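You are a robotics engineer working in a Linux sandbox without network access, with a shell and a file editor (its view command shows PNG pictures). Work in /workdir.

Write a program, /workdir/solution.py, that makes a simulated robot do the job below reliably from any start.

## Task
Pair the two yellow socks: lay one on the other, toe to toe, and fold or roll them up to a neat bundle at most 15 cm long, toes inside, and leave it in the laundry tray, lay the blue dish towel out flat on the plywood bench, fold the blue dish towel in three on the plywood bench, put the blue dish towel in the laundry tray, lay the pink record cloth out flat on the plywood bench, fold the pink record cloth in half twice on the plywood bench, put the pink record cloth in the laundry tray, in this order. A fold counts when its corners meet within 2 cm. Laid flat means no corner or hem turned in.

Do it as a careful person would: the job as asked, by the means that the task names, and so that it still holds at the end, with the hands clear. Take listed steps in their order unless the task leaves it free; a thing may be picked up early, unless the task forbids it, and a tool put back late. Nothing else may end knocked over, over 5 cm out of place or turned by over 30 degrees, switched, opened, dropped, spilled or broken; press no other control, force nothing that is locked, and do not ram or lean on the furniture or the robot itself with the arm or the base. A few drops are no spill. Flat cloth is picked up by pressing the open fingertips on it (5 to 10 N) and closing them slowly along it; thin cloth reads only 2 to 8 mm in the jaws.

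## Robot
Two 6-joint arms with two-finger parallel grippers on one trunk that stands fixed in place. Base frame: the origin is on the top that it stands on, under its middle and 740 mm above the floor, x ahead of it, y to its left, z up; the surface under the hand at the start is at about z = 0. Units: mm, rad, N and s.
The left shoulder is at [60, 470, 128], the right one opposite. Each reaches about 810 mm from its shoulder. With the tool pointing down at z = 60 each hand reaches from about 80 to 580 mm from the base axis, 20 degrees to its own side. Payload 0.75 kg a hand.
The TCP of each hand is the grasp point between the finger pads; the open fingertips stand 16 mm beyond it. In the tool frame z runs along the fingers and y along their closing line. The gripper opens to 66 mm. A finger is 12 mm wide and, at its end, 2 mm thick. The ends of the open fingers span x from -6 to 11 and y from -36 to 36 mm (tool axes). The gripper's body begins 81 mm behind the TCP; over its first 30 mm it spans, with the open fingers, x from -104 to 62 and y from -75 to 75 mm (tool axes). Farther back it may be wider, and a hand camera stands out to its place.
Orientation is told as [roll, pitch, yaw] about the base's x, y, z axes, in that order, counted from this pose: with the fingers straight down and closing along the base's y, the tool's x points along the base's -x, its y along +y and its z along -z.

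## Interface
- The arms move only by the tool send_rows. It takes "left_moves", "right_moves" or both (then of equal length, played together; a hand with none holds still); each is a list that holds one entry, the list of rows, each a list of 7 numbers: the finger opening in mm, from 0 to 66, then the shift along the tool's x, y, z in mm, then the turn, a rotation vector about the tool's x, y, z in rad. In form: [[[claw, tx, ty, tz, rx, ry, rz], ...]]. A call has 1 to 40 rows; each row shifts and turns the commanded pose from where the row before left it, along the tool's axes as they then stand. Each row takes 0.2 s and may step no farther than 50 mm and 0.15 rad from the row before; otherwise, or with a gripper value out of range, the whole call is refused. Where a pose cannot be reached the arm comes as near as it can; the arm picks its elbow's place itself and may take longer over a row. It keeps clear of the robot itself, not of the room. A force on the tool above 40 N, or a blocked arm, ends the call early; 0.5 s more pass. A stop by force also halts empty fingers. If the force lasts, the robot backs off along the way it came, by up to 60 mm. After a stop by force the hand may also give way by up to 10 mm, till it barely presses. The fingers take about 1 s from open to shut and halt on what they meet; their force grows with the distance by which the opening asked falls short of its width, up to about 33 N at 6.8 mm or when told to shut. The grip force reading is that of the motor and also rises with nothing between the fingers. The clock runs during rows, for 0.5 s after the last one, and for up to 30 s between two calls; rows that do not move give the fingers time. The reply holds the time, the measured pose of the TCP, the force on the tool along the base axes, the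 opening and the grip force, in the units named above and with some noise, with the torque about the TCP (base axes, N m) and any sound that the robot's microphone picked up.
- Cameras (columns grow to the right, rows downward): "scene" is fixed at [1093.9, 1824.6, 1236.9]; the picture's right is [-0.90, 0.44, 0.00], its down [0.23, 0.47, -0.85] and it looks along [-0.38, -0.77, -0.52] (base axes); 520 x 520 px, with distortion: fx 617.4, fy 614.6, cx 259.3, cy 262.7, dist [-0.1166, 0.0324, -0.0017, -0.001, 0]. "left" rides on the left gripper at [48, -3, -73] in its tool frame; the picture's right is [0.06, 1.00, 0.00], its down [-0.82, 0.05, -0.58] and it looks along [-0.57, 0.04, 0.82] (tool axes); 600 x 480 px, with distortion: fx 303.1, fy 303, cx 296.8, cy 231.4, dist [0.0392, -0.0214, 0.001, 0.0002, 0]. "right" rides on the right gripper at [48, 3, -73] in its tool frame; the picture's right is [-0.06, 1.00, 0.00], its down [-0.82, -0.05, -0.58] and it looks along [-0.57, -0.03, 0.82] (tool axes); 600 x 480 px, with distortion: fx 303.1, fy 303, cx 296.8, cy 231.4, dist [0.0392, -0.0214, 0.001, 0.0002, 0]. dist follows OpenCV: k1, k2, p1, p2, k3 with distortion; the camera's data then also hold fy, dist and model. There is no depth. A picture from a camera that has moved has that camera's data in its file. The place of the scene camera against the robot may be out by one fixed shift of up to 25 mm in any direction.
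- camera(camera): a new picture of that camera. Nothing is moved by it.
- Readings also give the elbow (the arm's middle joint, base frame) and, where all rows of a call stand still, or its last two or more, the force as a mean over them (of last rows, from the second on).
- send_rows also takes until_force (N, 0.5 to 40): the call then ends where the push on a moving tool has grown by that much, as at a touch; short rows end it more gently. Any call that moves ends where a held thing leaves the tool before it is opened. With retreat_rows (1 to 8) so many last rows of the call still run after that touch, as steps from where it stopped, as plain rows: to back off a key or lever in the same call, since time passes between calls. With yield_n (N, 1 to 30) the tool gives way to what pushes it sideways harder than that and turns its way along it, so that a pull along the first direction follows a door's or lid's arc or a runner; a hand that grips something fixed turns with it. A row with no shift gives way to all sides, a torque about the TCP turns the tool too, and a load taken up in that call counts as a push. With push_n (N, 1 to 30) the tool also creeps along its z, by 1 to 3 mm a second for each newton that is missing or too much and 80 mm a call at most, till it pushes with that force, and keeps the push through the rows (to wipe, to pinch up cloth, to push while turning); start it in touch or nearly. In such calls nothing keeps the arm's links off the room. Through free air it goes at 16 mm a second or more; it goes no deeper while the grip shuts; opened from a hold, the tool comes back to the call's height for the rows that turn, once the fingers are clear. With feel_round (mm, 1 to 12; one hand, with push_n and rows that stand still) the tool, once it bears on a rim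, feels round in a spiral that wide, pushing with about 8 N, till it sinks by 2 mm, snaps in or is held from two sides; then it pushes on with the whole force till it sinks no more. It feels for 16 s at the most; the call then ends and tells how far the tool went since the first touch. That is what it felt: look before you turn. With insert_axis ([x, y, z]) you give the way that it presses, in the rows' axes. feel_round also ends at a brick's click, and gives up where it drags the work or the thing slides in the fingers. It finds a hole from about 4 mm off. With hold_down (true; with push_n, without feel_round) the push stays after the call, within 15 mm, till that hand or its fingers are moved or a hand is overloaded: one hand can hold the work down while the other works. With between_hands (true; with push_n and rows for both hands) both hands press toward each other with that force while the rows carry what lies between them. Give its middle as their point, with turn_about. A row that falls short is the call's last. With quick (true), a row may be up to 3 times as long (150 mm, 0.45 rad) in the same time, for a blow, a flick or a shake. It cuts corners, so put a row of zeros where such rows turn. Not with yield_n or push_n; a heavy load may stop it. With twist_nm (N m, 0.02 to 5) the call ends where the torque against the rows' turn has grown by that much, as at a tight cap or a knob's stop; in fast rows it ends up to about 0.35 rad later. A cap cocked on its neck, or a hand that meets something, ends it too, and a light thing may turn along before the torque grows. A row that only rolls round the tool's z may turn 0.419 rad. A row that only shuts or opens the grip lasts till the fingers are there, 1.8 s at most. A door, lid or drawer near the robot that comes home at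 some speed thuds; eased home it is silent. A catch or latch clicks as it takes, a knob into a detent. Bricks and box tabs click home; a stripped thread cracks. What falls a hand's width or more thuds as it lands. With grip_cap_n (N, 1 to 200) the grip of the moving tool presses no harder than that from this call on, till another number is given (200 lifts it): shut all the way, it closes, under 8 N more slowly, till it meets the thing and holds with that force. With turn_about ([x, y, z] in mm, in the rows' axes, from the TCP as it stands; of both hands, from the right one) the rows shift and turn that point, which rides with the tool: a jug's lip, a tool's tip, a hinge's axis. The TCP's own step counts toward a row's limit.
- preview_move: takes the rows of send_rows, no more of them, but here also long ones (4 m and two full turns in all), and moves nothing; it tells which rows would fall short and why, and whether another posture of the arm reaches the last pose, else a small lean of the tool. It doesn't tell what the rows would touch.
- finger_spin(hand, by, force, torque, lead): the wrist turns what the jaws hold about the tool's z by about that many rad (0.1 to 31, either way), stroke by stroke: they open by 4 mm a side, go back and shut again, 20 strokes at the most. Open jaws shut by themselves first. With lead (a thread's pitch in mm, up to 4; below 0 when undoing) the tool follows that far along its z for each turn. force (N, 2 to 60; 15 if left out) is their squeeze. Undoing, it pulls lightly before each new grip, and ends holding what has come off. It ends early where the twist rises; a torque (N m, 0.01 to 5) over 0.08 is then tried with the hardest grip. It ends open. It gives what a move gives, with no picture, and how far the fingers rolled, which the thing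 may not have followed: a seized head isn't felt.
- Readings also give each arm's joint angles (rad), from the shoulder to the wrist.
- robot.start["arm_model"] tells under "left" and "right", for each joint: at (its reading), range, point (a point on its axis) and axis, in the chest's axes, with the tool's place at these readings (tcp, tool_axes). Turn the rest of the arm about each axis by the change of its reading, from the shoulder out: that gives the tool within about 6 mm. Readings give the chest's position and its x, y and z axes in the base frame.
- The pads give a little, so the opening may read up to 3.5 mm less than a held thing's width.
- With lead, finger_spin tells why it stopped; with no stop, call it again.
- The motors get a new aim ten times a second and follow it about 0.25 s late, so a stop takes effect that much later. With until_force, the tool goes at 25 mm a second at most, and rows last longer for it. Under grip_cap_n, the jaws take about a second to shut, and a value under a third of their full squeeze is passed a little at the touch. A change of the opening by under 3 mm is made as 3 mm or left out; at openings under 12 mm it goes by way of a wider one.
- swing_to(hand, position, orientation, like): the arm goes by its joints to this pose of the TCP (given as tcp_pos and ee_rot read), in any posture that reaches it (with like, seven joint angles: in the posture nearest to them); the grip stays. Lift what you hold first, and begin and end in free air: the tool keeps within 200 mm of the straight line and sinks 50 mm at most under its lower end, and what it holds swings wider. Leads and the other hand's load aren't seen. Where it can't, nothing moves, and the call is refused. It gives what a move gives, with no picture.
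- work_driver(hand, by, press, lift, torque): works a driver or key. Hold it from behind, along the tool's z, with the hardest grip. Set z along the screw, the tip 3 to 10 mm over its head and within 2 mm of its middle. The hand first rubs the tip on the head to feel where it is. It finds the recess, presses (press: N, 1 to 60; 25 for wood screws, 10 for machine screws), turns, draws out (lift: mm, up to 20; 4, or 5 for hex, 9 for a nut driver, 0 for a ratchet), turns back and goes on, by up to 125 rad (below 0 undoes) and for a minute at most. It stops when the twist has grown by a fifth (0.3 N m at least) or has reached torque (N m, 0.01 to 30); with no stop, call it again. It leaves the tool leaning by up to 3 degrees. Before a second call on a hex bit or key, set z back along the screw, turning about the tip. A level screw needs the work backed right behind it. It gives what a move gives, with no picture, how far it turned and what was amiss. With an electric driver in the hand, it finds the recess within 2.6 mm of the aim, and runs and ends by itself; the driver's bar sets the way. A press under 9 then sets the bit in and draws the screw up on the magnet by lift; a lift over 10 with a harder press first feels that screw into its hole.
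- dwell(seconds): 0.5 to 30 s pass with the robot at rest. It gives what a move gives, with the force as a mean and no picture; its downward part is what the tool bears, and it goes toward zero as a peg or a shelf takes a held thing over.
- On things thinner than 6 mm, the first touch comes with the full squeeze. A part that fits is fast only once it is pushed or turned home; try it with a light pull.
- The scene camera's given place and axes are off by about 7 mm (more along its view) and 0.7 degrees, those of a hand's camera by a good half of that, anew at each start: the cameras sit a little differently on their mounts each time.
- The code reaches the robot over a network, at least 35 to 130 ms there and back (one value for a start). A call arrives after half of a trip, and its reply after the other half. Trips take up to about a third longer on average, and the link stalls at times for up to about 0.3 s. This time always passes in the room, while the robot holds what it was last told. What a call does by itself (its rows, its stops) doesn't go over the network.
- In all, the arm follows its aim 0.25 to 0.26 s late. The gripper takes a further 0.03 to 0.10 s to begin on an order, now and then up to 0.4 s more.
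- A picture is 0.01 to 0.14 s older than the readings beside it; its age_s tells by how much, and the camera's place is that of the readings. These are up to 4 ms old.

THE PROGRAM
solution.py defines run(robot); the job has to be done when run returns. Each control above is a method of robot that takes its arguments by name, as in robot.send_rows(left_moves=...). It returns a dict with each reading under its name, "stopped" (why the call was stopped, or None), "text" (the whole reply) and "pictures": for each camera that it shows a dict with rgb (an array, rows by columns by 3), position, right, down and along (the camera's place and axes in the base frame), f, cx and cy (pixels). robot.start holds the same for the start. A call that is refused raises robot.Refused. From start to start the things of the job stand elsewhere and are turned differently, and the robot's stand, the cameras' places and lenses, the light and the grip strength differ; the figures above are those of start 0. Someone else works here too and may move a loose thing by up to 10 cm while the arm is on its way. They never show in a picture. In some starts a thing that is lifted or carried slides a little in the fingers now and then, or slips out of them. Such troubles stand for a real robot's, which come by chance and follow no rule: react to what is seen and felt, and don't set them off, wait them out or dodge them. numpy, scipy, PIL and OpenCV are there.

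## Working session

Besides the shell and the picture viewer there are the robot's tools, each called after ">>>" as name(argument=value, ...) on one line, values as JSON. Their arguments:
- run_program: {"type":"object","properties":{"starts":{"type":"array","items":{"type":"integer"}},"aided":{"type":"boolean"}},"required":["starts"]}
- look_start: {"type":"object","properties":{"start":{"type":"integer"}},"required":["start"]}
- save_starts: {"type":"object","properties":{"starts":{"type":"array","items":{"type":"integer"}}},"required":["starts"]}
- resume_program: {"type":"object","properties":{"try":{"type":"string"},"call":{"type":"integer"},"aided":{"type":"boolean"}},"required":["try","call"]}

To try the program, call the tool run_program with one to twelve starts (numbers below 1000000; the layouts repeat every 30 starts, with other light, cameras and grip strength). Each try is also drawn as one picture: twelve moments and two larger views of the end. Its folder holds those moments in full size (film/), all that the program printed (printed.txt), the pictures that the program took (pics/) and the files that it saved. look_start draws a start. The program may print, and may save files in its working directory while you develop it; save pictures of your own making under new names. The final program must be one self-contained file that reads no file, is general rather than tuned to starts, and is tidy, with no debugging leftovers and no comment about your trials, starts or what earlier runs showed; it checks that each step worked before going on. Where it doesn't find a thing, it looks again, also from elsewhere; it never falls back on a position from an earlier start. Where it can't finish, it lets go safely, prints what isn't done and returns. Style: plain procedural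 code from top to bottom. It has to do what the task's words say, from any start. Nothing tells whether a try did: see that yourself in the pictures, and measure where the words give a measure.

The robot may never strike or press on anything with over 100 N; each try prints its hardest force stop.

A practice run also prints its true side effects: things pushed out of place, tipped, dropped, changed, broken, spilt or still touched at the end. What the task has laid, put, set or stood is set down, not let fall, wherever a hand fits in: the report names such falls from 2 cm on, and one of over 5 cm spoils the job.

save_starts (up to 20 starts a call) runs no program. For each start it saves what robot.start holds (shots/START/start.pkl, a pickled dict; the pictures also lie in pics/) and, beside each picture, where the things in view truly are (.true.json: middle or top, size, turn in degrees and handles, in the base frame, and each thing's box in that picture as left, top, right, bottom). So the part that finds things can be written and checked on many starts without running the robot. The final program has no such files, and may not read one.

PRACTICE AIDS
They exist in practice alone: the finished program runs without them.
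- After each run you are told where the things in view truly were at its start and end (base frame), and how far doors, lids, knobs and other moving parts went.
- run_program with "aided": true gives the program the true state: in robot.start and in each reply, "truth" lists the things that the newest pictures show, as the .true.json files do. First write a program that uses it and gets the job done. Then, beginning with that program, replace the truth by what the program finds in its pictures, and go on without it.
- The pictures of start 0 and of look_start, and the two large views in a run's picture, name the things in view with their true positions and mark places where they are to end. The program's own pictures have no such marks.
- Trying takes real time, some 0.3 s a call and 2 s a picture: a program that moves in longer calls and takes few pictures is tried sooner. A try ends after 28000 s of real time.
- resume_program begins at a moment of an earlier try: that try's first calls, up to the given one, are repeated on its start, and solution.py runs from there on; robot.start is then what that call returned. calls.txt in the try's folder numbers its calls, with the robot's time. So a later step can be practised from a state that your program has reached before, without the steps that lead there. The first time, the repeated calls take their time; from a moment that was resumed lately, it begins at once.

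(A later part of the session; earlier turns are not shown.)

>>> run_program(starts=[1021,1023,1025,1033,1037,1045,1022,1024,1027,1029,1032,1040], aided=true)

```text
start 1021: the program ran to its end; ended at 543 s after 393 calls; force stops 0; side effects: none; picture: runs/043_start1021/film.png
truly, at the start (base frame, mm): wash tray top [484.0, 447.0, 4.0], turned 89.0 degrees; yellow sock middle [315.0, 64.0, 3.0], its own corners (two of the hem, then the upper outer ends) [[381.0, -108.0, 6.0], [232.0, 45.0, 2.0], [302.0, 258.0, 2.0], [372.0, 230.0, 6.0]], the middle of its top edge [330.0, 37.0, 2.0], 100% lying open; yellow sock middle [182.0, 188.0, 14.0], its own corners (two of the hem, then the upper outer ends) [[134.0, 213.0, 8.0], [235.0, 166.0, 1.0], [249.0, 213.0, 2.0], [240.0, 151.0, 13.0]], the middle of its top edge [151.0, 176.0, 22.0], 38% lying open; blue dish towel middle [578.0, -303.0, 24.0], its own corners [[550.0, -447.0, 1.0], [510.0, -336.0, 1.0], [518.0, -180.0, 1.0], [544.0, -315.0, 45.0]], 21% lying open; plywood bench top [310.0, 50.0, 0.0], turned 90.0 degrees; pink record cloth middle [273.0, -266.0, 16.0], its own corners [[313.0, -353.0, 1.0], [290.0, -291.0, 1.0], [306.0, -155.0, 1.0], [298.0, -281.0, 20.0]], 26% lying open; laundry tray middle [484.0, 447.0, 18.0], turned 89.0 degrees
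truly, at the end (base frame, mm): wash tray top [484.0, 447.0, 4.0], turned 89.0 degrees; yellow sock middle [570.0, 533.0, 15.0], its own corners (two of the hem, then the upper outer ends) [[595.0, 538.0, 5.0], [548.0, 523.0, 24.0], [491.0, 523.0, 6.0], [538.0, 548.0, 6.0]], the middle of its top edge [595.0, 566.0, 10.0], 36% lying open; yellow sock middle [572.0, 520.0, 41.0], its own corners (two of the hem, then the upper outer ends) [[564.0, 498.0, 32.0], [616.0, 545.0, 23.0], [562.0, 566.0, 29.0], [617.0, 557.0, 25.0]], the middle of its top edge [565.0, 500.0, 46.0], 33% lying open; blue dish towel middle [446.0, -25.0, 1.0], its own corners [[583.0, 125.0, 3.0], [607.0, -143.0, 3.0], [256.0, -182.0, 1.0], [234.0, 93.0, 1.0]], 92% lying open; plywood bench top [310.0, 50.0, 0.0], turned 90.0 degrees; pink record cloth middle [294.0, -448.0, 19.0], its own corners [[268.0, -484.0, 1.0], [326.0, -442.0, 1.0], [392.0, -400.0, 14.0], [336.0, -448.0, 45.0]], 18% lying open; laundry tray middle [484.0, 447.0, 18.0], turned 89.0 degrees
crashed, see log

start 1023: the program ran to its end; ended at 540 s after 389 calls; force stops 0; side effects: wash dish is still touched; picture: runs/043_start1023/film.png
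truly, at the start (base frame, mm): wash tray top [482.0, 432.0, 4.0], turned 89.0 degrees; yellow sock middle [574.0, 20.0, 3.0], its own corners (two of the hem, then the upper outer ends) [[475.0, 176.0, 6.0], [652.0, 54.0, 2.0], [625.0, -168.0, 3.0], [550.0, -154.0, 6.0]], the middle of its top edge [554.0, 43.0, 2.0], 100% lying open; yellow sock middle [196.0, 193.0, 14.0], its own corners (two of the hem, then the upper outer ends) [[148.0, 222.0, 7.0], [247.0, 167.0, 1.0], [264.0, 214.0, 2.0], [251.0, 152.0, 13.0]], the middle of its top edge [164.0, 183.0, 22.0], 38% lying open; blue dish towel middle [578.0, -303.0, 24.0], its own corners [[550.0, -447.0, 1.0], [510.0, -336.0, 1.0], [518.0, -180.0, 1.0], [544.0, -315.0, 45.0]], 21% lying open; plywood bench top [310.0, 50.0, 0.0], turned 90.0 degrees; pink record cloth middle [342.0, -282.0, 15.0], its own corners [[399.0, -364.0, 1.0], [377.0, -295.0, 1.0], [386.0, -165.0, 1.0], [351.0, -285.0, 37.0]], 32% lying open; laundry tray middle [482.0, 432.0, 18.0], turned 89.0 degrees; teal mailer middle [300.0, -250.0, -168.0], turned 90.0 degrees
truly, at the end (base frame, mm): yellow sock middle [561.0, 515.0, 15.0], its own corners (two of the hem, then the upper outer ends) [[509.0, 474.0, 7.0], [586.0, 580.0, 5.0], [600.0, 507.0, 9.0], [542.0, 507.0, 5.0]], the middle of its top edge [549.0, 510.0, 33.0], 43% lying open; yellow sock middle [580.0, 519.0, 36.0], its own corners (two of the hem, then the upper outer ends) [[508.0, 491.0, 25.0], [619.0, 555.0, 18.0], [581.0, 561.0, 26.0], [631.0, 563.0, 26.0]], the middle of its top edge [576.0, 500.0, 25.0], 34% lying open; blue dish towel middle [420.0, -193.0, 11.0], its own corners [[405.0, -126.0, 3.0], [502.0, -260.0, 1.0], [367.0, -141.0, 2.0], [311.0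, -80.0, 20.0]], 34% lying open; plywood bench top [310.0, 50.0, 0.0], turned 90.0 degrees; pink record cloth middle [284.0, -437.0, 21.0], its own corners [[372.0, -411.0, 1.0], [341.0, -438.0, 10.0], [298.0, -420.0, 1.0], [238.0, -399.0, 2.0]], 24% lying open; teal mailer front wall middle [382.0, -250.0, -168.0], turned to 0.0 degrees (shut 90.0, open 0.0); teal mailer left front ear middle [381.0, -353.0, -168.0], turned to -0.0 degrees (shut 90.0, open 0.0); teal mailer middle [300.0, -250.0, -168.0], turned 90.0 degrees; teal mailer left outer wall middle [300.0, -363.0, -168.0], turned to -0.0 degrees (shut 90.0, open 0.0); teal mailer left wall top middle [300.0, -396.0, -168.0], turned to 0.0 degrees (shut 90.0, open 0.0); teal mailer left inner wall middle [300.0, -428.0, -168.0], turned to 0.0 degrees (shut 90.0, open 0.0); teal mailer back wall middle [218.0, -250.0, -168.0], turned to -0.0 degrees (shut 90.0, open 0.0); laundry tray middle [496.0, 430.0, 18.0], turned 92.0 degrees; teal mailer left back ear middle [219.0, -353.0, -168.0], turned to 0.0 degrees (shut 90.0, open 0.0); small green button middle [365.0, -340.0, -297.0], turned 90.0 degrees; small white button middle [365.0, -405.0, -297.0], turned 90.0 degrees
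truly, parts that move: teal mailer left inner wall turns from 90 (shut) to 0 (open) degrees: 0 at the start, 0 to 0 on the way, 0 at the end; teal mailer left wall top turns from 90 (shut) to 0 (open) degrees: 0 at the start, 0 to 0 on the way, 0 at the end; teal mailer left front ear turns from 90 (shut) to 0 (open) degrees: -0 at the start, -0 to -0 on the way, -0 at the end; teal mailer left outer wall turns from 90 (shut) to 0 (open) degrees: -0 at the start, -0 to -0 on the way, -0 at the end; teal mailer front wall turns from 90 (shut) to 0 (open) degrees: 0 at the start, 0 to 0 on the way, 0 at the end; teal mailer back wall turns from 90 (shut) to 0 (open) degrees: -0 at the start, -0 to -0 on the way, -0 at the end; teal mailer left back ear turns from 90 (shut) to 0 (open) degrees: 0 at the start, 0 to 0 on the way, 0 at the end; teal mailer lid turns from 90 (shut) to 0 (open) degrees: -0 at the start, -0 to -0 on the way, -0 at the end
crashed, see log

start 1025: the program ran to its end; ended at 542 s after 416 calls; force stops 0; side effects: none; picture: runs/043_start1025/film.png
truly, at the start (base frame, mm): wash tray top [443.0, 432.0, 4.0], turned 87.0 degrees; yellow sock middle [524.0, 21.0, 3.0], its own corners (two of the hem, then the upper outer ends) [[427.0, 178.0, 6.0], [602.0, 54.0, 2.0], [572.0, -168.0, 3.0], [498.0, -154.0, 6.0]], the middle of its top edge [505.0, 44.0, 2.0], 100% lying open; yellow sock middle [117.0, 182.0, 14.0], its own corners (two of the hem, then the upper outer ends) [[78.0, 221.0, 8.0], [160.0, 144.0, 1.0], [188.0, 186.0, 2.0], [160.0, 129.0, 13.0]], the middle of its top edge [83.0, 180.0, 22.0], 37% lying open; blue dish towel middle [528.0, -303.0, 24.0], its own corners [[500.0, -447.0, 1.0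], [460.0, -336.0, 1.0], [468.0, -180.0, 1.0], [494.0, -315.0, 45.0]], 21% lying open; plywood bench top [260.0, 50.0, 0.0], turned 90.0 degrees; pink record cloth middle [261.0, -319.0, 17.0], its own corners [[316.0, -392.0, 1.0], [273.0, -332.0, 1.0], [293.0, -203.0, 1.0], [304.0, -331.0, 21.0]], 26% lying open; laundry tray middle [443.0, 432.0, 18.0], turned 87.0 degrees; teal mailer left inner wall middle [250.0, -428.0, -168.0], turned to 0.0 degrees (shut 90.0, open 0.0)
truly, at the end (base frame, mm): wash tray top [445.0, 433.0, 4.0], turned 89.0 degrees; yellow sock middle [520.0, 509.0, 17.0], its own corners (two of the hem, then the upper outer ends) [[466.0, 503.0, 7.0], [539.0, 549.0, 5.0], [545.0, 507.0, 5.0], [513.0, 485.0, 5.0]], the middle of its top edge [508.0, 510.0, 25.0], 45% lying open; yellow sock middle [529.0, 519.0, 38.0], its own corners (two of the hem, then the upper outer ends) [[481.0, 493.0, 27.0], [563.0, 553.0, 16.0], [521.0, 567.0, 22.0], [581.0, 563.0, 20.0]], the middle of its top edge [521.0, 506.0, 25.0], 31% lying open; blue dish towel middle [449.0, -172.0, 9.0], its own corners [[441.0, -139.0, 1.0], [455.0, -226.0, 21.0], [340.0, -116.0, 1.0], [392.0, -6.0, 16.0]], 36% lying open; plywood bench top [260.0, 50.0, 0.0], turned 90.0 degrees; pink record cloth middle [285.0, -443.0, 18.0], its own corners [[252.0, -467.0, 1.0], [356.0, -472.0, 1.0], [383.0, -431.0, 1.0], [330.0, -464.0, 49.0]], 24% lying open
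truly, parts that move: teal mailer left inner wall turns from 90 (shut) to 0 (open) degrees: 0 at the start, 0 to 0 on the way, 0 at the end
crashed, see log

start 1033: the program ran to its end; ended at 541 s after 399 calls; force stops 0; side effects: none; picture: runs/043_start1033/film.png
truly, at the start (base frame, mm): wash tray top [415.0, 445.0, 4.0], turned 80.0 degrees; yellow sock middle [365.0, 35.0, 3.0], its own corners (two of the hem, then the upper outer ends) [[277.0, 198.0, 6.0], [445.0, 62.0, 2.0], [399.0, -157.0, 3.0], [327.0, -137.0, 7.0]], the middle of its top edge [347.0, 59.0, 2.0], 100% lying open; yellow sock middle [205.0, 112.0, 13.0], its own corners (two of the hem, then the upper outer ends) [[155.0, 134.0, 7.0], [259.0, 93.0, 1.0], [270.0, 142.0, 2.0], [266.0, 78.0, 12.0]], the middle of its top edge [175.0, 99.0, 22.0], 38% lying open; blue dish towel middle [578.0, -303.0, 24.0], its own corners [[550.0, -447.0, 1.0], [510.0, -336.0, 1.0], [518.0, -180.0, 1.0], [544.0, -315.0, 45.0]], 21% lying open; plywood bench top [310.0, 50.0, 0.0], turned 90.0 degrees; pink record cloth middle [357.0, -270.0, 18.0], its own corners [[412.0, -351.0, 1.0], [387.0, -287.0, 1.0], [376.0, -149.0, 7.0], [377.0, -267.0, 34.0]], 27% lying open; laundry tray middle [415.0, 445.0, 18.0], turned 80.0 degrees; teal mailer left inner wall middle [300.0, -428.0, -168.0], turned to 0.0 degrees (shut 90.0, open 0.0)
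truly, at the end (base frame, mm): wash tray top [415.0, 445.0, 4.0], turned 80.0 degrees; yellow sock middle [509.0, 515.0, 15.0], its own corners (two of the hem, then the upper outer ends) [[456.0, 483.0, 6.0], [532.0, 557.0, 5.0], [555.0, 510.0, 5.0], [502.0, 476.0, 5.0]], the middle of its top edge [500.0, 528.0, 25.0], 43% lying open; yellow sock middle [516.0, 507.0, 41.0], its own corners (two of the hem, then the upper outer ends) [[489.0, 480.0, 27.0], [548.0, 542.0, 19.0], [503.0, 545.0, 26.0], [559.0, 551.0, 24.0]], the middle of its top edge [511.0, 492.0, 34.0], 31% lying open; blue dish towel middle [198.0, 40.0, 4.0], its own corners [[260.0, 184.0, 15.0], [273.0, -87.0, 4.0], [136.0, -99.0, 2.0], [148.0, 177.0, 1.0]], 36% lying open; plywood bench top [310.0, 50.0, 0.0], turned 90.0 degrees; pink record cloth middle [275.0, -434.0, 20.0], its own corners [[289.0, -495.0, 1.0], [351.0, -445.0, 1.0], [316.0, -439.0, 4.0], [302.0, -429.0, 35.0]], 21% lying open; laundry tray middle [415.0, 445.0, 18.0], turned 80.0 degrees; arcade stick case middle [45.0, -310.0, -273.0], turned 90.0 degrees; teal mailer left inner wall middle [300.0, -428.0, -168.0], turned to 0.0 degrees (shut 90.0, open 0.0)
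truly, parts that move: teal mailer left inner wall turns from 90 (shut) to 0 (open) degrees: 0 at the start, 0 to 0 on the way, 0 at the end
crashed, see log

start 1037: the program ran to its end; ended at 542 s after 368 calls; force stops 0; side effects: none; picture: runs/043_start1037/film.png
truly, at the start (base frame, mm): wash tray top [468.0, 443.0, 4.0], turned 93.0 degrees; yellow sock middle [525.0, 30.0, 3.0], its own corners (two of the hem, then the upper outer ends) [[600.0, -140.0, 6.0], [443.0, 9.0, 2.0], [504.0, 224.0, 3.0], [575.0, 199.0, 6.0]], the middle of its top edge [541.0, 5.0, 2.0], 100% lying open; yellow sock middle [197.0, 210.0, 14.0], its own corners (two of the hem, then the upper outer ends) [[157.0, 248.0, 8.0], [240.0, 173.0, 1.0], [268.0, 215.0, 2.0], [241.0, 157.0, 13.0]], the middle of its top edge [163.0, 208.0, 22.0], 38% lying open; blue dish towel middle [582.0, -310.0, 22.0], its own corners [[515.0, -436.0, 5.0], [494.0, -341.0, 1.0], [530.0, -189.0, 1.0], [620.0, -286.0, 58.0]], 22% lying open; plywood bench top [310.0, 50.0, 0.0], turned 90.0 degrees; pink record cloth middle [364.0, -304.0, 16.0], its own corners [[441.0, -351.0, 2.0], [386.0, -320.0, 1.0], [351.0, -151.0, 1.0], [409.0, -333.0, 28.0]], 32% lying open; laundry tray middle [468.0, 443.0, 18.0], turned 93.0 degrees
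truly, at the end (base frame, mm): wash tray top [468.0, 443.0, 4.0], turned 93.0 degrees; yellow sock middle [545.0, 519.0, 14.0], its own corners (two of the hem, then the upper outer ends) [[588.0, 516.0, 5.0], [504.0, 548.0, 17.0], [462.0, 528.0, 6.0], [495.0, 534.0, 6.0]], the middle of its top edge [581.0, 561.0, 7.0], 45% lying open; yellow sock middle [550.0, 537.0, 39.0], its own corners (two of the hem, then the upper outer ends) [[519.0, 520.0, 34.0], [602.0, 556.0, 18.0], [571.0, 567.0, 14.0], [618.0, 557.0, 26.0]], the middle of its top edge [534.0, 526.0, 37.0], 30% lying open; blue dish towel middle [385.0, -24.0, 3.0], its own corners [[578.0, 126.0, 11.0], [573.0, -105.0, 1.0], [208.0, -175.0, 2.0], [190.0, 77.0, 1.0]], 96% lying open; plywood bench top [310.0, 50.0, 0.0], turned 90.0 degrees; pink record cloth middle [275.0, -419.0, 21.0], its own corners [[265.0, -463.0, 1.0], [278.0, -411.0, 18.0], [281.0, -395.0, 1.0], [332.0, -435.0, 30.0]], 17% lying open; laundry tray middle [468.0, 443.0, 18.0], turned 93.0 degrees
crashed, see log

start 1045: the program ran to its end; ended at 542 s after 411 calls; force stops 0; side effects: wash dish is still touched; picture: runs/043_start1045/film.png
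truly, at the start (base frame, mm): wash tray top [431.0, 454.0, 4.0], turned 84.0 degrees; yellow sock middle [574.0, 12.0, 3.0], its own corners (two of the hem, then the upper outer ends) [[471.0, -141.0, 7.0], [650.0, -24.0, 2.0], [629.0, 199.0, 3.0], [555.0, 187.0, 6.0]], the middle of its top edge [553.0, -10.0, 2.0], 100% lying open; yellow sock middle [218.0, 205.0, 14.0], its own corners (two of the hem, then the upper outer ends) [[176.0, 241.0, 8.0], [264.0, 171.0, 1.0], [289.0, 214.0, 2.0], [266.0, 155.0, 13.0]], the middle of its top edge [185.0, 201.0, 22.0], 38% lying open; blue dish towel middle [578.0, -303.0, 24.0], its own corners [[550.0, -447.0, 1.0], [510.0, -336.0, 1.0], [518.0, -180.0, 1.0], [544.0, -315.0, 45.0]], 21% lying open; plywood bench top [310.0, 50.0, 0.0], turned 90.0 degrees; pink record cloth middle [333.0, -305.0, 16.0], its own corners [[415.0, -371.0, 1.0], [369.0, -303.0, 1.0], [332.0, -212.0, 1.0], [334.0, -292.0, 18.0]], 30% lying open; laundry tray middle [431.0, 454.0, 18.0], turned 84.0 degrees; teal mailer left inner wall middle [300.0, -428.0, -168.0], turned to 0.0 degrees (shut 90.0, open 0.0); teal mailer left front ear middle [381.0, -353.0, -168.0], turned to -0.0 degrees (shut 90.0, open 0.0); teal mailer left wall top middle [300.0, -396.0, -168.0], turned to 0.0 degrees (shut 90.0, open 0.0); teal mailer left outer wall middle [300.0, -363.0, -168.0], turned to -0.0 degrees (shut 90.0, open 0.0); teal mailer left back ear middle [219.0, -353.0, -168.0], turned to 0.0 degrees (shut 90.0, open 0.0); teal mailer front wall middle [382.0, -250.0, -168.0], turned to 0.0 degrees (shut 90.0, open 0.0); teal mailer middle [300.0, -250.0, -168.0], turned 90.0 degrees
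truly, at the end (base frame, mm): yellow sock middle [500.0, 527.0, 18.0], its own corners (two of the hem, then the upper outer ends) [[469.0, 473.0, 5.0], [544.0, 570.0, 5.0], [490.0, 558.0, 5.0], [448.0, 503.0, 8.0]], the middle of its top edge [507.0, 509.0, 28.0], 37% lying open; yellow sock middle [537.0, 523.0, 35.0], its own corners (two of the hem, then the upper outer ends) [[507.0, 494.0, 28.0], [581.0, 557.0, 12.0], [552.0, 563.0, 8.0], [600.0, 560.0, 14.0]], the middle of its top edge [529.0, 501.0, 37.0], 35% lying open; blue dish towel middle [411.0, 24.0, 5.0], its own corners [[598.0, -128.0, 7.0], [620.0, 142.0, 7.0], [274.0, 166.0, 26.0], [247.0, -76.0, 41.0]], 92% lying open; plywood bench top [310.0, 50.0, 0.0], turned 90.0 degrees; pink record cloth middle [283.0, -416.0, 21.0], its own corners [[315.0, -439.0, 4.0], [319.0, -404.0, 1.0], [237.0, -381.0, 1.0], [261.0, -405.0, 51.0]], 20% lying open; teal mailer back wall middle [218.0, -250.0, -168.0], turned to -0.0 degrees (shut 90.0, open 0.0); teal mailer middle [300.0, -250.0, -168.0], turned 90.0 degrees; teal mailer lid middle [138.0, -250.0, -168.0], turned to -0.0 degrees (shut 90.0, open 0.0); teal mailer front wall middle [382.0, -250.0, -168.0], turned to 0.0 degrees (shut 90.0, open 0.0); teal mailer tuck flap middle [61.0, -250.0, -168.0], turned to -0.0 degrees (shut 90.0, open 0.0); teal mailer left back ear middle [219.0, -353.0, -168.0], turned to 0.0 degrees (shut 90.0, open 0.0); laundry tray middle [437.0, 453.0, 18.0], turned 86.0 degrees; teal mailer left lid wing middle [137.0, -344.0, -168.0], turned to 0.0 degrees (shut 90.0, open 0.0); teal mailer left outer wall middle [300.0, -363.0, -168.0], turned to -0.0 degrees (shut 90.0, open 0.0); teal mailer left front ear middle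 [381.0, -353.0, -168.0], turned to -0.0 degrees (shut 90.0, open 0.0); teal mailer left wall top middle [300.0, -396.0, -168.0], turned to 0.0 degrees (shut 90.0, open 0.0)
truly, parts that move: teal mailer left inner wall turns from 90 (shut) to 0 (open) degrees: 0 at the start, 0 to 0 on the way, 0 at the end; teal mailer left front ear turns from 90 (shut) to 0 (open) degrees: -0 at the start, -0 to -0 on the way, -0 at the end; teal mailer left wall top turns from 90 (shut) to 0 (open) degrees: 0 at the start, 0 to 0 on the way, 0 at the end; teal mailer left outer wall turns from 90 (shut) to 0 (open) degrees: -0 at the start, -0 to -0 on the way, -0 at the end; teal mailer left back ear turns from 90 (shut) to 0 (open) degrees: 0 at the start, 0 to 0 on the way, 0 at the end; teal mailer front wall turns from 90 (shut) to 0 (open) degrees: 0 at the start, 0 to 0 on the way, 0 at the end; teal mailer back wall turns from 90 (shut) to 0 (open) degrees: -0 at the start, -0 to -0 on the way, -0 at the end; teal mailer lid turns from 90 (shut) to 0 (open) degrees: -0 at the start, -0 to -0 on the way, -0 at the end
crashed, see log

start 1022: the program ran to its end; ended at 541 s after 402 calls; force stops 0; side effects: wash cloth is still touched; picture: runs/043_start1022/film.png
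truly, at the start (base frame, mm): wash tray top [403.0, 449.0, 4.0], turned 88.0 degrees; yellow sock middle [574.0, 43.0, 3.0], its own corners (two of the hem, then the upper outer ends) [[477.0, -115.0, 6.0], [652.0, 10.0, 2.0], [621.0, 232.0, 3.0], [547.0, 217.0, 6.0]], the middle of its top edge [555.0, 20.0, 2.0], 100% lying open; yellow sock middle [216.0, 204.0, 14.0], its own corners (two of the hem, then the upper outer ends) [[177.0, 242.0, 8.0], [259.0, 167.0, 1.0], [287.0, 208.0, 2.0], [260.0, 151.0, 13.0]], the middle of its top edge [182.0, 202.0, 22.0], 38% lying open; blue dish towel middle [578.0, -303.0, 24.0], its own corners [[550.0, -447.0, 1.0], [510.0, -336.0, 1.0], [518.0, -180.0, 1.0], [544.0, -315.0, 45.0]], 21% lying open; plywood bench top [310.0, 50.0, 0.0], turned 90.0 degrees; pink record cloth middle [297.0, -268.0, 14.0], its own corners [[346.0, -355.0, 1.0], [317.0, -284.0, 1.0], [329.0, -150.0, 1.0], [301.0, -263.0, 36.0]], 27% lying open; laundry tray middle [403.0, 449.0, 18.0], turned 88.0 degrees; teal mailer left inner wall middle [300.0, -428.0, -168.0], turned to 0.0 degrees (shut 90.0, open 0.0)
truly, at the end (base frame, mm): wash tray top [403.0, 449.0, 4.0], turned 88.0 degrees; yellow sock middle [460.0, 530.0, 18.0], its own corners (two of the hem, then the upper outer ends) [[458.0, 470.0, 7.0], [528.0, 557.0, 5.0], [475.0, 528.0, 6.0], [465.0, 568.0, 6.0]], the middle of its top edge [454.0, 532.0, 40.0], 37% lying open; yellow sock middle [491.0, 535.0, 42.0], its own corners (two of the hem, then the upper outer ends) [[439.0, 532.0, 34.0], [536.0, 559.0, 25.0], [500.0, 578.0, 19.0], [561.0, 554.0, 22.0]], the middle of its top edge [470.0, 521.0, 39.0], 30% lying open; blue dish towel middle [318.0, 484.0, 31.0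], its own corners [[310.0, 426.0, 5.0], [309.0, 478.0, 8.0], [301.0, 444.0, 11.0], [308.0, 424.0, 55.0]], 15% lying open; plywood bench top [310.0, 50.0, 0.0], turned 90.0 degrees; pink record cloth middle [266.0, 9.0, 211.0], its own corners [[262.0, 167.0, 296.0], [261.0, -79.0, 290.0], [262.0, -112.0, 97.0], [281.0, 100.0, 73.0]], 12% lying open
truly, parts that move: teal mailer left inner wall turns from 90 (shut) to 0 (open) degrees: 0 at the start, 0 to 0 on the way, 0 at the end
crashed, see log

start 1024: the program ran to its end; ended at 541 s after 375 calls; force stops 0; side effects: none; picture: runs/043_start1024/film.png
truly, at the start (base frame, mm): wash tray top [385.0, 456.0, 4.0], turned 91.0 degrees; yellow sock middle [575.0, 12.0, 3.0], its own corners (two of the hem, then the upper outer ends) [[502.0, -158.0, 6.0], [657.0, -9.0, 2.0], [594.0, 206.0, 2.0], [523.0, 180.0, 6.0]], the middle of its top edge [559.0, -13.0, 3.0], 100% lying open; yellow sock middle [182.0, 181.0, 14.0], its own corners (two of the hem, then the upper outer ends) [[131.0, 202.0, 7.0], [237.0, 165.0, 1.0], [246.0, 214.0, 2.0], [244.0, 151.0, 13.0]], the middle of its top edge [152.0, 166.0, 22.0], 39% lying open; blue dish towel middle [578.0, -303.0, 24.0], its own corners [[550.0, -447.0, 1.0], [510.0, -336.0, 1.0], [518.0, -179.0, 1.0], [544.0, -315.0, 45.0]], 21% lying open; plywood bench top [310.0, 50.0, 0.0], turned 90.0 degrees; pink record cloth middle [335.0, -289.0, 14.0], its own corners [[419.0, -360.0, 1.0], [374.0, -311.0, 1.0], [328.0, -147.0, 1.0], [316.0, -233.0, 29.0]], 32% lying open; laundry tray middle [385.0, 456.0, 18.0], turned 91.0 degrees
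truly, at the end (base frame, mm): wash tray top [385.0, 456.0, 4.0], turned 91.0 degrees; yellow sock middle [450.0, 537.0, 16.0], its own corners (two of the hem, then the upper outer ends) [[402.0, 475.0, 12.0], [504.0, 572.0, 5.0], [450.0, 546.0, 6.0], [469.0, 574.0, 6.0]], the middle of its top edge [466.0, 526.0, 28.0], 41% lying open; yellow sock middle [471.0, 537.0, 40.0], its own corners (two of the hem, then the upper outer ends) [[449.0, 542.0, 31.0], [503.0, 566.0, 19.0], [454.0, 579.0, 24.0], [517.0, 576.0, 20.0]], the middle of its top edge [468.0, 528.0, 30.0], 32% lying open; blue dish towel middle [300.0, 488.0, 27.0], its own corners [[295.0, 408.0, 6.0], [271.0, 569.0, 18.0], [230.0, 546.0, 22.0], [278.0, 442.0, 59.0]], 17% lying open; plywood bench top [310.0, 50.0, 0.0], turned 90.0 degrees; pink record cloth middle [277.0, -2.0, 2.0], its own corners [[428.0, 99.0, 11.0], [184.0, 145.0, 1.0], [134.0, -98.0, 1.0], [357.0, -149.0, 1.0]], 94% lying open; laundry tray middle [385.0, 456.0, 18.0], turned 91.0 degrees
crashed, see log

start 1027: the program ran to its end; ended at 540 s after 389 calls; force stops 0; side effects: none; picture: runs/043_start1027/film.png
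truly, at the start (base frame, mm): wash tray top [501.0, 439.0, 4.0], turned 95.0 degrees; yellow sock middle [525.0, 51.0, 3.0], its own corners (two of the hem, then the upper outer ends) [[610.0, 216.0, 6.0], [445.0, 77.0, 2.0], [493.0, -142.0, 3.0], [566.0, -121.0, 6.0]], the middle of its top edge [543.0, 75.0, 2.0], 100% lying open; yellow sock middle [211.0, 156.0, 14.0], its own corners (two of the hem, then the upper outer ends) [[163.0, 184.0, 7.0], [262.0, 130.0, 1.0], [279.0, 177.0, 2.0], [266.0, 115.0, 13.0]], the middle of its top edge [179.0, 146.0, 22.0], 38% lying open; blue dish towel middle [578.0, -303.0, 24.0], its own corners [[550.0, -447.0, 1.0], [510.0, -336.0, 1.0], [518.0, -180.0, 1.0], [544.0, -315.0, 45.0]], 21% lying open; plywood bench top [310.0, 50.0, 0.0], turned 90.0 degrees; pink record cloth middle [358.0, -278.0, 14.0], its own corners [[409.0, -364.0, 1.0], [386.0, -307.0, 1.0], [420.0, -170.0, 1.0], [344.0, -284.0, 41.0]], 31% lying open; laundry tray middle [501.0, 439.0, 18.0], turned 95.0 degrees
truly, at the end (base frame, mm): wash tray top [501.0, 439.0, 4.0], turned 95.0 degrees; yellow sock middle [581.0, 524.0, 17.0], its own corners (two of the hem, then the upper outer ends) [[576.0, 492.0, 5.0], [534.0, 523.0, 28.0], [585.0, 467.0, 7.0], [628.0, 511.0, 5.0]], the middle of its top edge [591.0, 575.0, 17.0], 36% lying open; yellow sock middle [577.0, 543.0, 38.0], its own corners (two of the hem, then the upper outer ends) [[517.0, 518.0, 16.0], [614.0, 559.0, 13.0], [582.0, 588.0, 19.0], [629.0, 578.0, 11.0]], the middle of its top edge [577.0, 524.0, 39.0], 35% lying open; blue dish towel middle [414.0, 454.0, 27.0], its own corners [[402.0, 438.0, 5.0], [458.0, 465.0, 5.0], [339.0, 413.0, 5.0], [379.0, 441.0, 30.0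]], 18% lying open; plywood bench top [310.0, 50.0, 0.0], turned 90.0 degrees; pink record cloth middle [290.0, 22.0, 3.0], its own corners [[169.0, -113.0, 13.0], [386.0, -99.0, 1.0], [403.0, 158.0, 1.0], [164.0, 135.0, 12.0]], 89% lying open; teal mailer front wall middle [382.0, -250.0, -168.0], turned to 0.0 degrees (shut 90.0, open 0.0); teal mailer middle [300.0, -250.0, -168.0], turned 90.0 degrees; teal mailer back wall middle [218.0, -250.0, -168.0], turned to -0.0 degrees (shut 90.0, open 0.0); laundry tray middle [501.0, 439.0, 18.0], turned 95.0 degrees; teal mailer left front ear middle [381.0, -353.0, -168.0], turned to -0.0 degrees (shut 90.0, open 0.0); teal mailer lid middle [138.0, -250.0, -168.0], turned to -0.0 degrees (shut 90.0, open 0.0); teal mailer left outer wall middle [300.0, -363.0, -168.0], turned to -0.0 degrees (shut 90.0, open 0.0); teal mailer left back ear middle [219.0, -353.0, -168.0], turned to 0.0 degrees (shut 90.0, open 0.0); teal mailer tuck flap middle [61.0, -250.0, -168.0], turned to -0.0 degrees (shut 90.0, open 0.0); teal mailer left lid wing middle [137.0, -344.0, -168.0], turned to 0.0 degrees (shut 90.0, open 0.0)
truly, parts that move: teal mailer left inner wall turns from 90 (shut) to 0 (open) degrees: 0 at the start, 0 to 0 on the way, 0 at the end; teal mailer left outer wall turns from 90 (shut) to 0 (open) degrees: -0 at the start, -0 to -0 on the way, -0 at the end; teal mailer left front ear turns from 90 (shut) to 0 (open) degrees: -0 at the start, -0 to -0 on the way, -0 at the end; teal mailer front wall turns from 90 (shut) to 0 (open) degrees: 0 at the start, 0 to 0 on the way, 0 at the end; teal mailer back wall turns from 90 (shut) to 0 (open) degrees: -0 at the start, -0 to -0 on the way, -0 at the end;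 teal mailer left back ear turns from 90 (shut) to 0 (open) degrees: 0 at the start, 0 to 0 on the way, 0 at the end; teal mailer lid turns from 90 (shut) to 0 (open) degrees: -0 at the start, -0 to -0 on the way, -0 at the end; teal mailer tuck flap turns from 90 (shut) to 0 (open) degrees: -0 at the start, -0 to -0 on the way, -0 at the end
crashed, see log

start 1029: the program ran to its end; ended at 543 s after 402 calls; force stops 0; side effects: wash tray is still touched; picture: runs/043_start1029/film.png
truly, at the start (base frame, mm): wash tray top [444.0, 451.0, 4.0], turned 97.0 degrees; yellow sock middle [315.0, 41.0, 3.0], its own corners (two of the hem, then the upper outer ends) [[404.0, -123.0, 6.0], [235.0, 13.0, 2.0], [280.0, 232.0, 2.0], [352.0, 213.0, 6.0]], the middle of its top edge [333.0, 17.0, 2.0], 100% lying open; yellow sock middle [211.0, 234.0, 14.0], its own corners (two of the hem, then the upper outer ends) [[171.0, 272.0, 8.0], [255.0, 197.0, 1.0], [283.0, 239.0, 2.0], [257.0, 182.0, 13.0]], the middle of its top edge [178.0, 231.0, 22.0], 38% lying open; blue dish towel middle [578.0, -303.0, 24.0], its own corners [[550.0, -447.0, 1.0], [510.0, -336.0, 1.0], [518.0, -179.0, 1.0], [544.0, -315.0, 45.0]], 21% lying open; plywood bench top [310.0, 50.0, 0.0], turned 90.0 degrees; pink record cloth middle [341.0, -262.0, 16.0], its own corners [[390.0, -341.0, 1.0], [353.0, -278.0, 1.0], [363.0, -149.0, 1.0], [358.0, -271.0, 32.0]], 26% lying open; laundry tray middle [444.0, 451.0, 18.0], turned 97.0 degrees
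truly, at the end (base frame, mm): wash tray top [334.0, 40.0, 4.0], turned 92.0 degrees; yellow sock middle [412.0, 134.0, 16.0], its own corners (two of the hem, then the upper outer ends) [[438.0, 142.0, 5.0], [392.0, 108.0, 21.0], [343.0, 126.0, 6.0], [400.0, 153.0, 5.0]], the middle of its top edge [425.0, 134.0, 18.0], 33% lying open; yellow sock middle [421.0, 125.0, 45.0], its own corners (two of the hem, then the upper outer ends) [[355.0, 114.0, 39.0], [475.0, 139.0, 35.0], [456.0, 167.0, 15.0], [497.0, 130.0, 43.0]], the middle of its top edge [404.0, 109.0, 44.0], 31% lying open; blue dish towel middle [240.0, 64.0, 27.0], its own corners [[226.0, 12.0, 20.0], [167.0, 104.0, 5.0], [209.0, 95.0, 5.0], [213.0, -1.0, 52.0]], 17% lying open; plywood bench top [310.0, 50.0, 0.0], turned 90.0 degrees; pink record cloth middle [381.0, -366.0, 5.0], its own corners [[329.0, -298.0, 19.0], [321.0, -307.0, 13.0], [329.0, -300.0, 8.0], [318.0, -315.0, 1.0]], 26% lying open; laundry tray middle [334.0, 40.0, 18.0], turned 92.0 degrees; teal mailer middle [300.0, -250.0, -168.0], turned 90.0 degrees; teal mailer left outer wall middle [300.0, -363.0, -168.0], turned to -0.0 degrees (shut 90.0, open 0.0); teal mailer front wall middle [382.0, -250.0, -168.0], turned to 0.0 degrees (shut 90.0, open 0.0); teal mailer back wall middle [218.0, -250.0, -168.0], turned to -0.0 degrees (shut 90.0, open 0.0); teal mailer left front ear middle [381.0, -353.0, -168.0], turned to -0.0 degrees (shut 90.0, open 0.0); teal mailer left back ear middle [220.0, -353.0, -168.0], turned to 0.0 degrees (shut 90.0, open 0.0); teal mailer left wall top middle [300.0, -396.0, -168.0], turned to 0.0 degrees (shut 90.0, open 0.0); teal mailer left inner wall middle [300.0, -428.0, -168.0], turned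 to 0.0 degrees (shut 90.0, open 0.0); teal mailer lid middle [138.0, -250.0, -168.0], turned to -0.0 degrees (shut 90.0, open 0.0)
truly, parts that move: teal mailer left inner wall turns from 90 (shut) to 0 (open) degrees: 0 at the start, 0 to 0 on the way, 0 at the end; teal mailer left wall top turns from 90 (shut) to 0 (open) degrees: 0 at the start, 0 to 0 on the way, 0 at the end; teal mailer left front ear turns from 90 (shut) to 0 (open) degrees: -0 at the start, -0 to -0 on the way, -0 at the end; teal mailer left outer wall turns from 90 (shut) to 0 (open) degrees: -0 at the start, -0 to -0 on the way, -0 at the end; teal mailer left back ear turns from 90 (shut) to 0 (open) degrees: 0 at the start, 0 to 0 on the way, 0 at the end; teal mailer front wall turns from 90 (shut) to 0 (open) degrees: 0 at the start, 0 to 0 on the way, 0 at the end; teal mailer back wall turns from 90 (shut) to 0 (open) degrees: -0 at the start, -0 to -0 on the way, -0 at the end; teal mailer lid turns from 90 (shut) to 0 (open) degrees: -0 at the start, -0 to -0 on the way, -0 at the end
crashed, see log

start 1032: the program ran to its end; ended at 541 s after 383 calls; force stops 0; side effects: none; picture: runs/043_start1032/film.png
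truly, at the start (base frame, mm): wash tray top [473.0, 428.0, 4.0], turned 81.0 degrees; yellow sock middle [315.0, 44.0, 3.0], its own corners (two of the hem, then the upper outer ends) [[406.0, -118.0, 6.0], [236.0, 15.0, 2.0], [277.0, 235.0, 3.0], [350.0, 216.0, 6.0]], the middle of its top edge [334.0, 20.0, 2.0], 100% lying open; yellow sock middle [190.0, 164.0, 14.0], its own corners (two of the hem, then the upper outer ends) [[139.0, 182.0, 8.0], [245.0, 149.0, 1.0], [253.0, 198.0, 2.0], [253.0, 135.0, 13.0]], the middle of its top edge [161.0, 148.0, 22.0], 38% lying open; blue dish towel middle [588.0, -308.0, 20.0], its own corners [[504.0, -436.0, 1.0], [505.0, -330.0, 1.0], [524.0, -198.0, 1.0], [713.0, -245.0, 1.0]], 26% lying open; plywood bench top [310.0, 50.0, 0.0], turned 90.0 degrees; pink record cloth middle [371.0, -327.0, 19.0], its own corners [[425.0, -409.0, 1.0], [389.0, -344.0, 1.0], [380.0, -206.0, 1.0], [395.0, -341.0, 47.0]], 25% lying open; laundry tray middle [473.0, 428.0, 18.0], turned 81.0 degrees; teal mailer left inner wall middle [300.0, -428.0, -168.0], turned to 0.0 degrees (shut 90.0, open 0.0)
truly, at the end (base frame, mm): wash tray top [473.0, 428.0, 4.0], turned 81.0 degrees; yellow sock middle [570.0, 518.0, 15.0], its own corners (two of the hem, then the upper outer ends) [[593.0, 513.0, 10.0], [549.0, 479.0, 18.0], [496.0, 499.0, 6.0], [561.0, 521.0, 6.0]], the middle of its top edge [586.0, 520.0, 5.0], 39% lying open; yellow sock middle [570.0, 473.0, 30.0], its own corners (two of the hem, then the upper outer ends) [[560.0, 451.0, 9.0], [599.0, 518.0, 31.0], [552.0, 522.0, 28.0], [609.0, 527.0, 38.0]], the middle of its top edge [568.0, 450.0, 20.0], 31% lying open; blue dish towel middle [403.0, 477.0, 30.0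], its own corners [[409.0, 431.0, 6.0], [336.0, 487.0, 5.0], [395.0, 441.0, 5.0], [479.0, 477.0, 5.0]], 20% lying open; plywood bench top [310.0, 50.0, 0.0], turned 90.0 degrees; pink record cloth middle [319.0, 17.0, 2.0], its own corners [[186.0, 149.0, 7.0], [203.0, -105.0, 19.0], [452.0, -116.0, 4.0], [445.0, 147.0, 1.0]], 99% lying open; laundry tray middle [473.0, 428.0, 18.0], turned 81.0 degrees; teal mailer left inner wall middle [300.0, -428.0, -168.0], turned to 0.0 degrees (shut 90.0, open 0.0); arcade stick case middle [45.0, -310.0, -273.0], turned 90.0 degrees
truly, parts that move: teal mailer left inner wall turns from 90 (shut) to 0 (open) degrees: 0 at the start, 0 to 0 on the way, 0 at the end
crashed, see log

start 1040: the program ran to its end; ended at 541 s after 369 calls; force stops 0; side effects: none; picture: runs/043_start1040/film.png
truly, at the start (base frame, mm): wash tray top [406.0, 445.0, 4.0], turned 87.0 degrees; yellow sock middle [526.0, 30.0, 3.0], its own corners (two of the hem, then the upper outer ends) [[627.0, -125.0, 6.0], [449.0, -4.0, 2.0], [474.0, 219.0, 3.0], [549.0, 205.0, 6.0]], the middle of its top edge [546.0, 8.0, 2.0], 100% lying open; yellow sock middle [189.0, 231.0, 14.0], its own corners (two of the hem, then the upper outer ends) [[134.0, 237.0, 8.0], [246.0, 229.0, 1.0], [242.0, 279.0, 2.0], [256.0, 217.0, 13.0]], the middle of its top edge [163.0, 209.0, 22.0], 38% lying open; blue dish towel middle [578.0, -303.0, 24.0], its own corners [[550.0, -447.0, 1.0], [510.0, -336.0, 1.0], [518.0, -179.0, 1.0], [544.0, -315.0, 45.0]], 21% lying open; plywood bench top [310.0, 50.0, 0.0], turned 90.0 degrees; pink record cloth middle [326.0, -263.0, 16.0], its own corners [[373.0, -349.0, 1.0], [348.0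, -285.0, 1.0], [367.0, -145.0, 1.0], [339.0, -278.0, 33.0]], 29% lying open; laundry tray middle [406.0, 445.0, 18.0], turned 87.0 degrees
truly, at the end (base frame, mm): wash tray top [406.0, 445.0, 4.0], turned 87.0 degrees; yellow sock middle [489.0, 529.0, 15.0], its own corners (two of the hem, then the upper outer ends) [[552.0, 517.0, 10.0], [460.0, 531.0, 33.0], [438.0, 517.0, 6.0], [498.0, 520.0, 8.0]], the middle of its top edge [521.0, 550.0, 9.0], 43% lying open; yellow sock middle [499.0, 540.0, 40.0], its own corners (two of the hem, then the upper outer ends) [[486.0, 533.0, 21.0], [518.0, 570.0, 6.0], [465.0, 577.0, 24.0], [526.0, 582.0, 11.0]], the middle of its top edge [500.0, 516.0, 26.0], 28% lying open; blue dish towel middle [295.0, 485.0, 35.0], its own corners [[248.0, 458.0, 29.0], [313.0, 465.0, 5.0], [259.0, 487.0, 15.0], [310.0, 433.0, 65.0]], 13% lying open; plywood bench top [310.0, 50.0, 0.0], turned 90.0 degrees; pink record cloth middle [338.0, 12.0, 2.0], its own corners [[455.0, -126.0, 9.0], [459.0, 126.0, 14.0], [222.0, 148.0, 1.0], [212.0, -88.0, 1.0]], 95% lying open; laundry tray middle [406.0, 445.0, 18.0], turned 87.0 degrees
crashed, see log
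```

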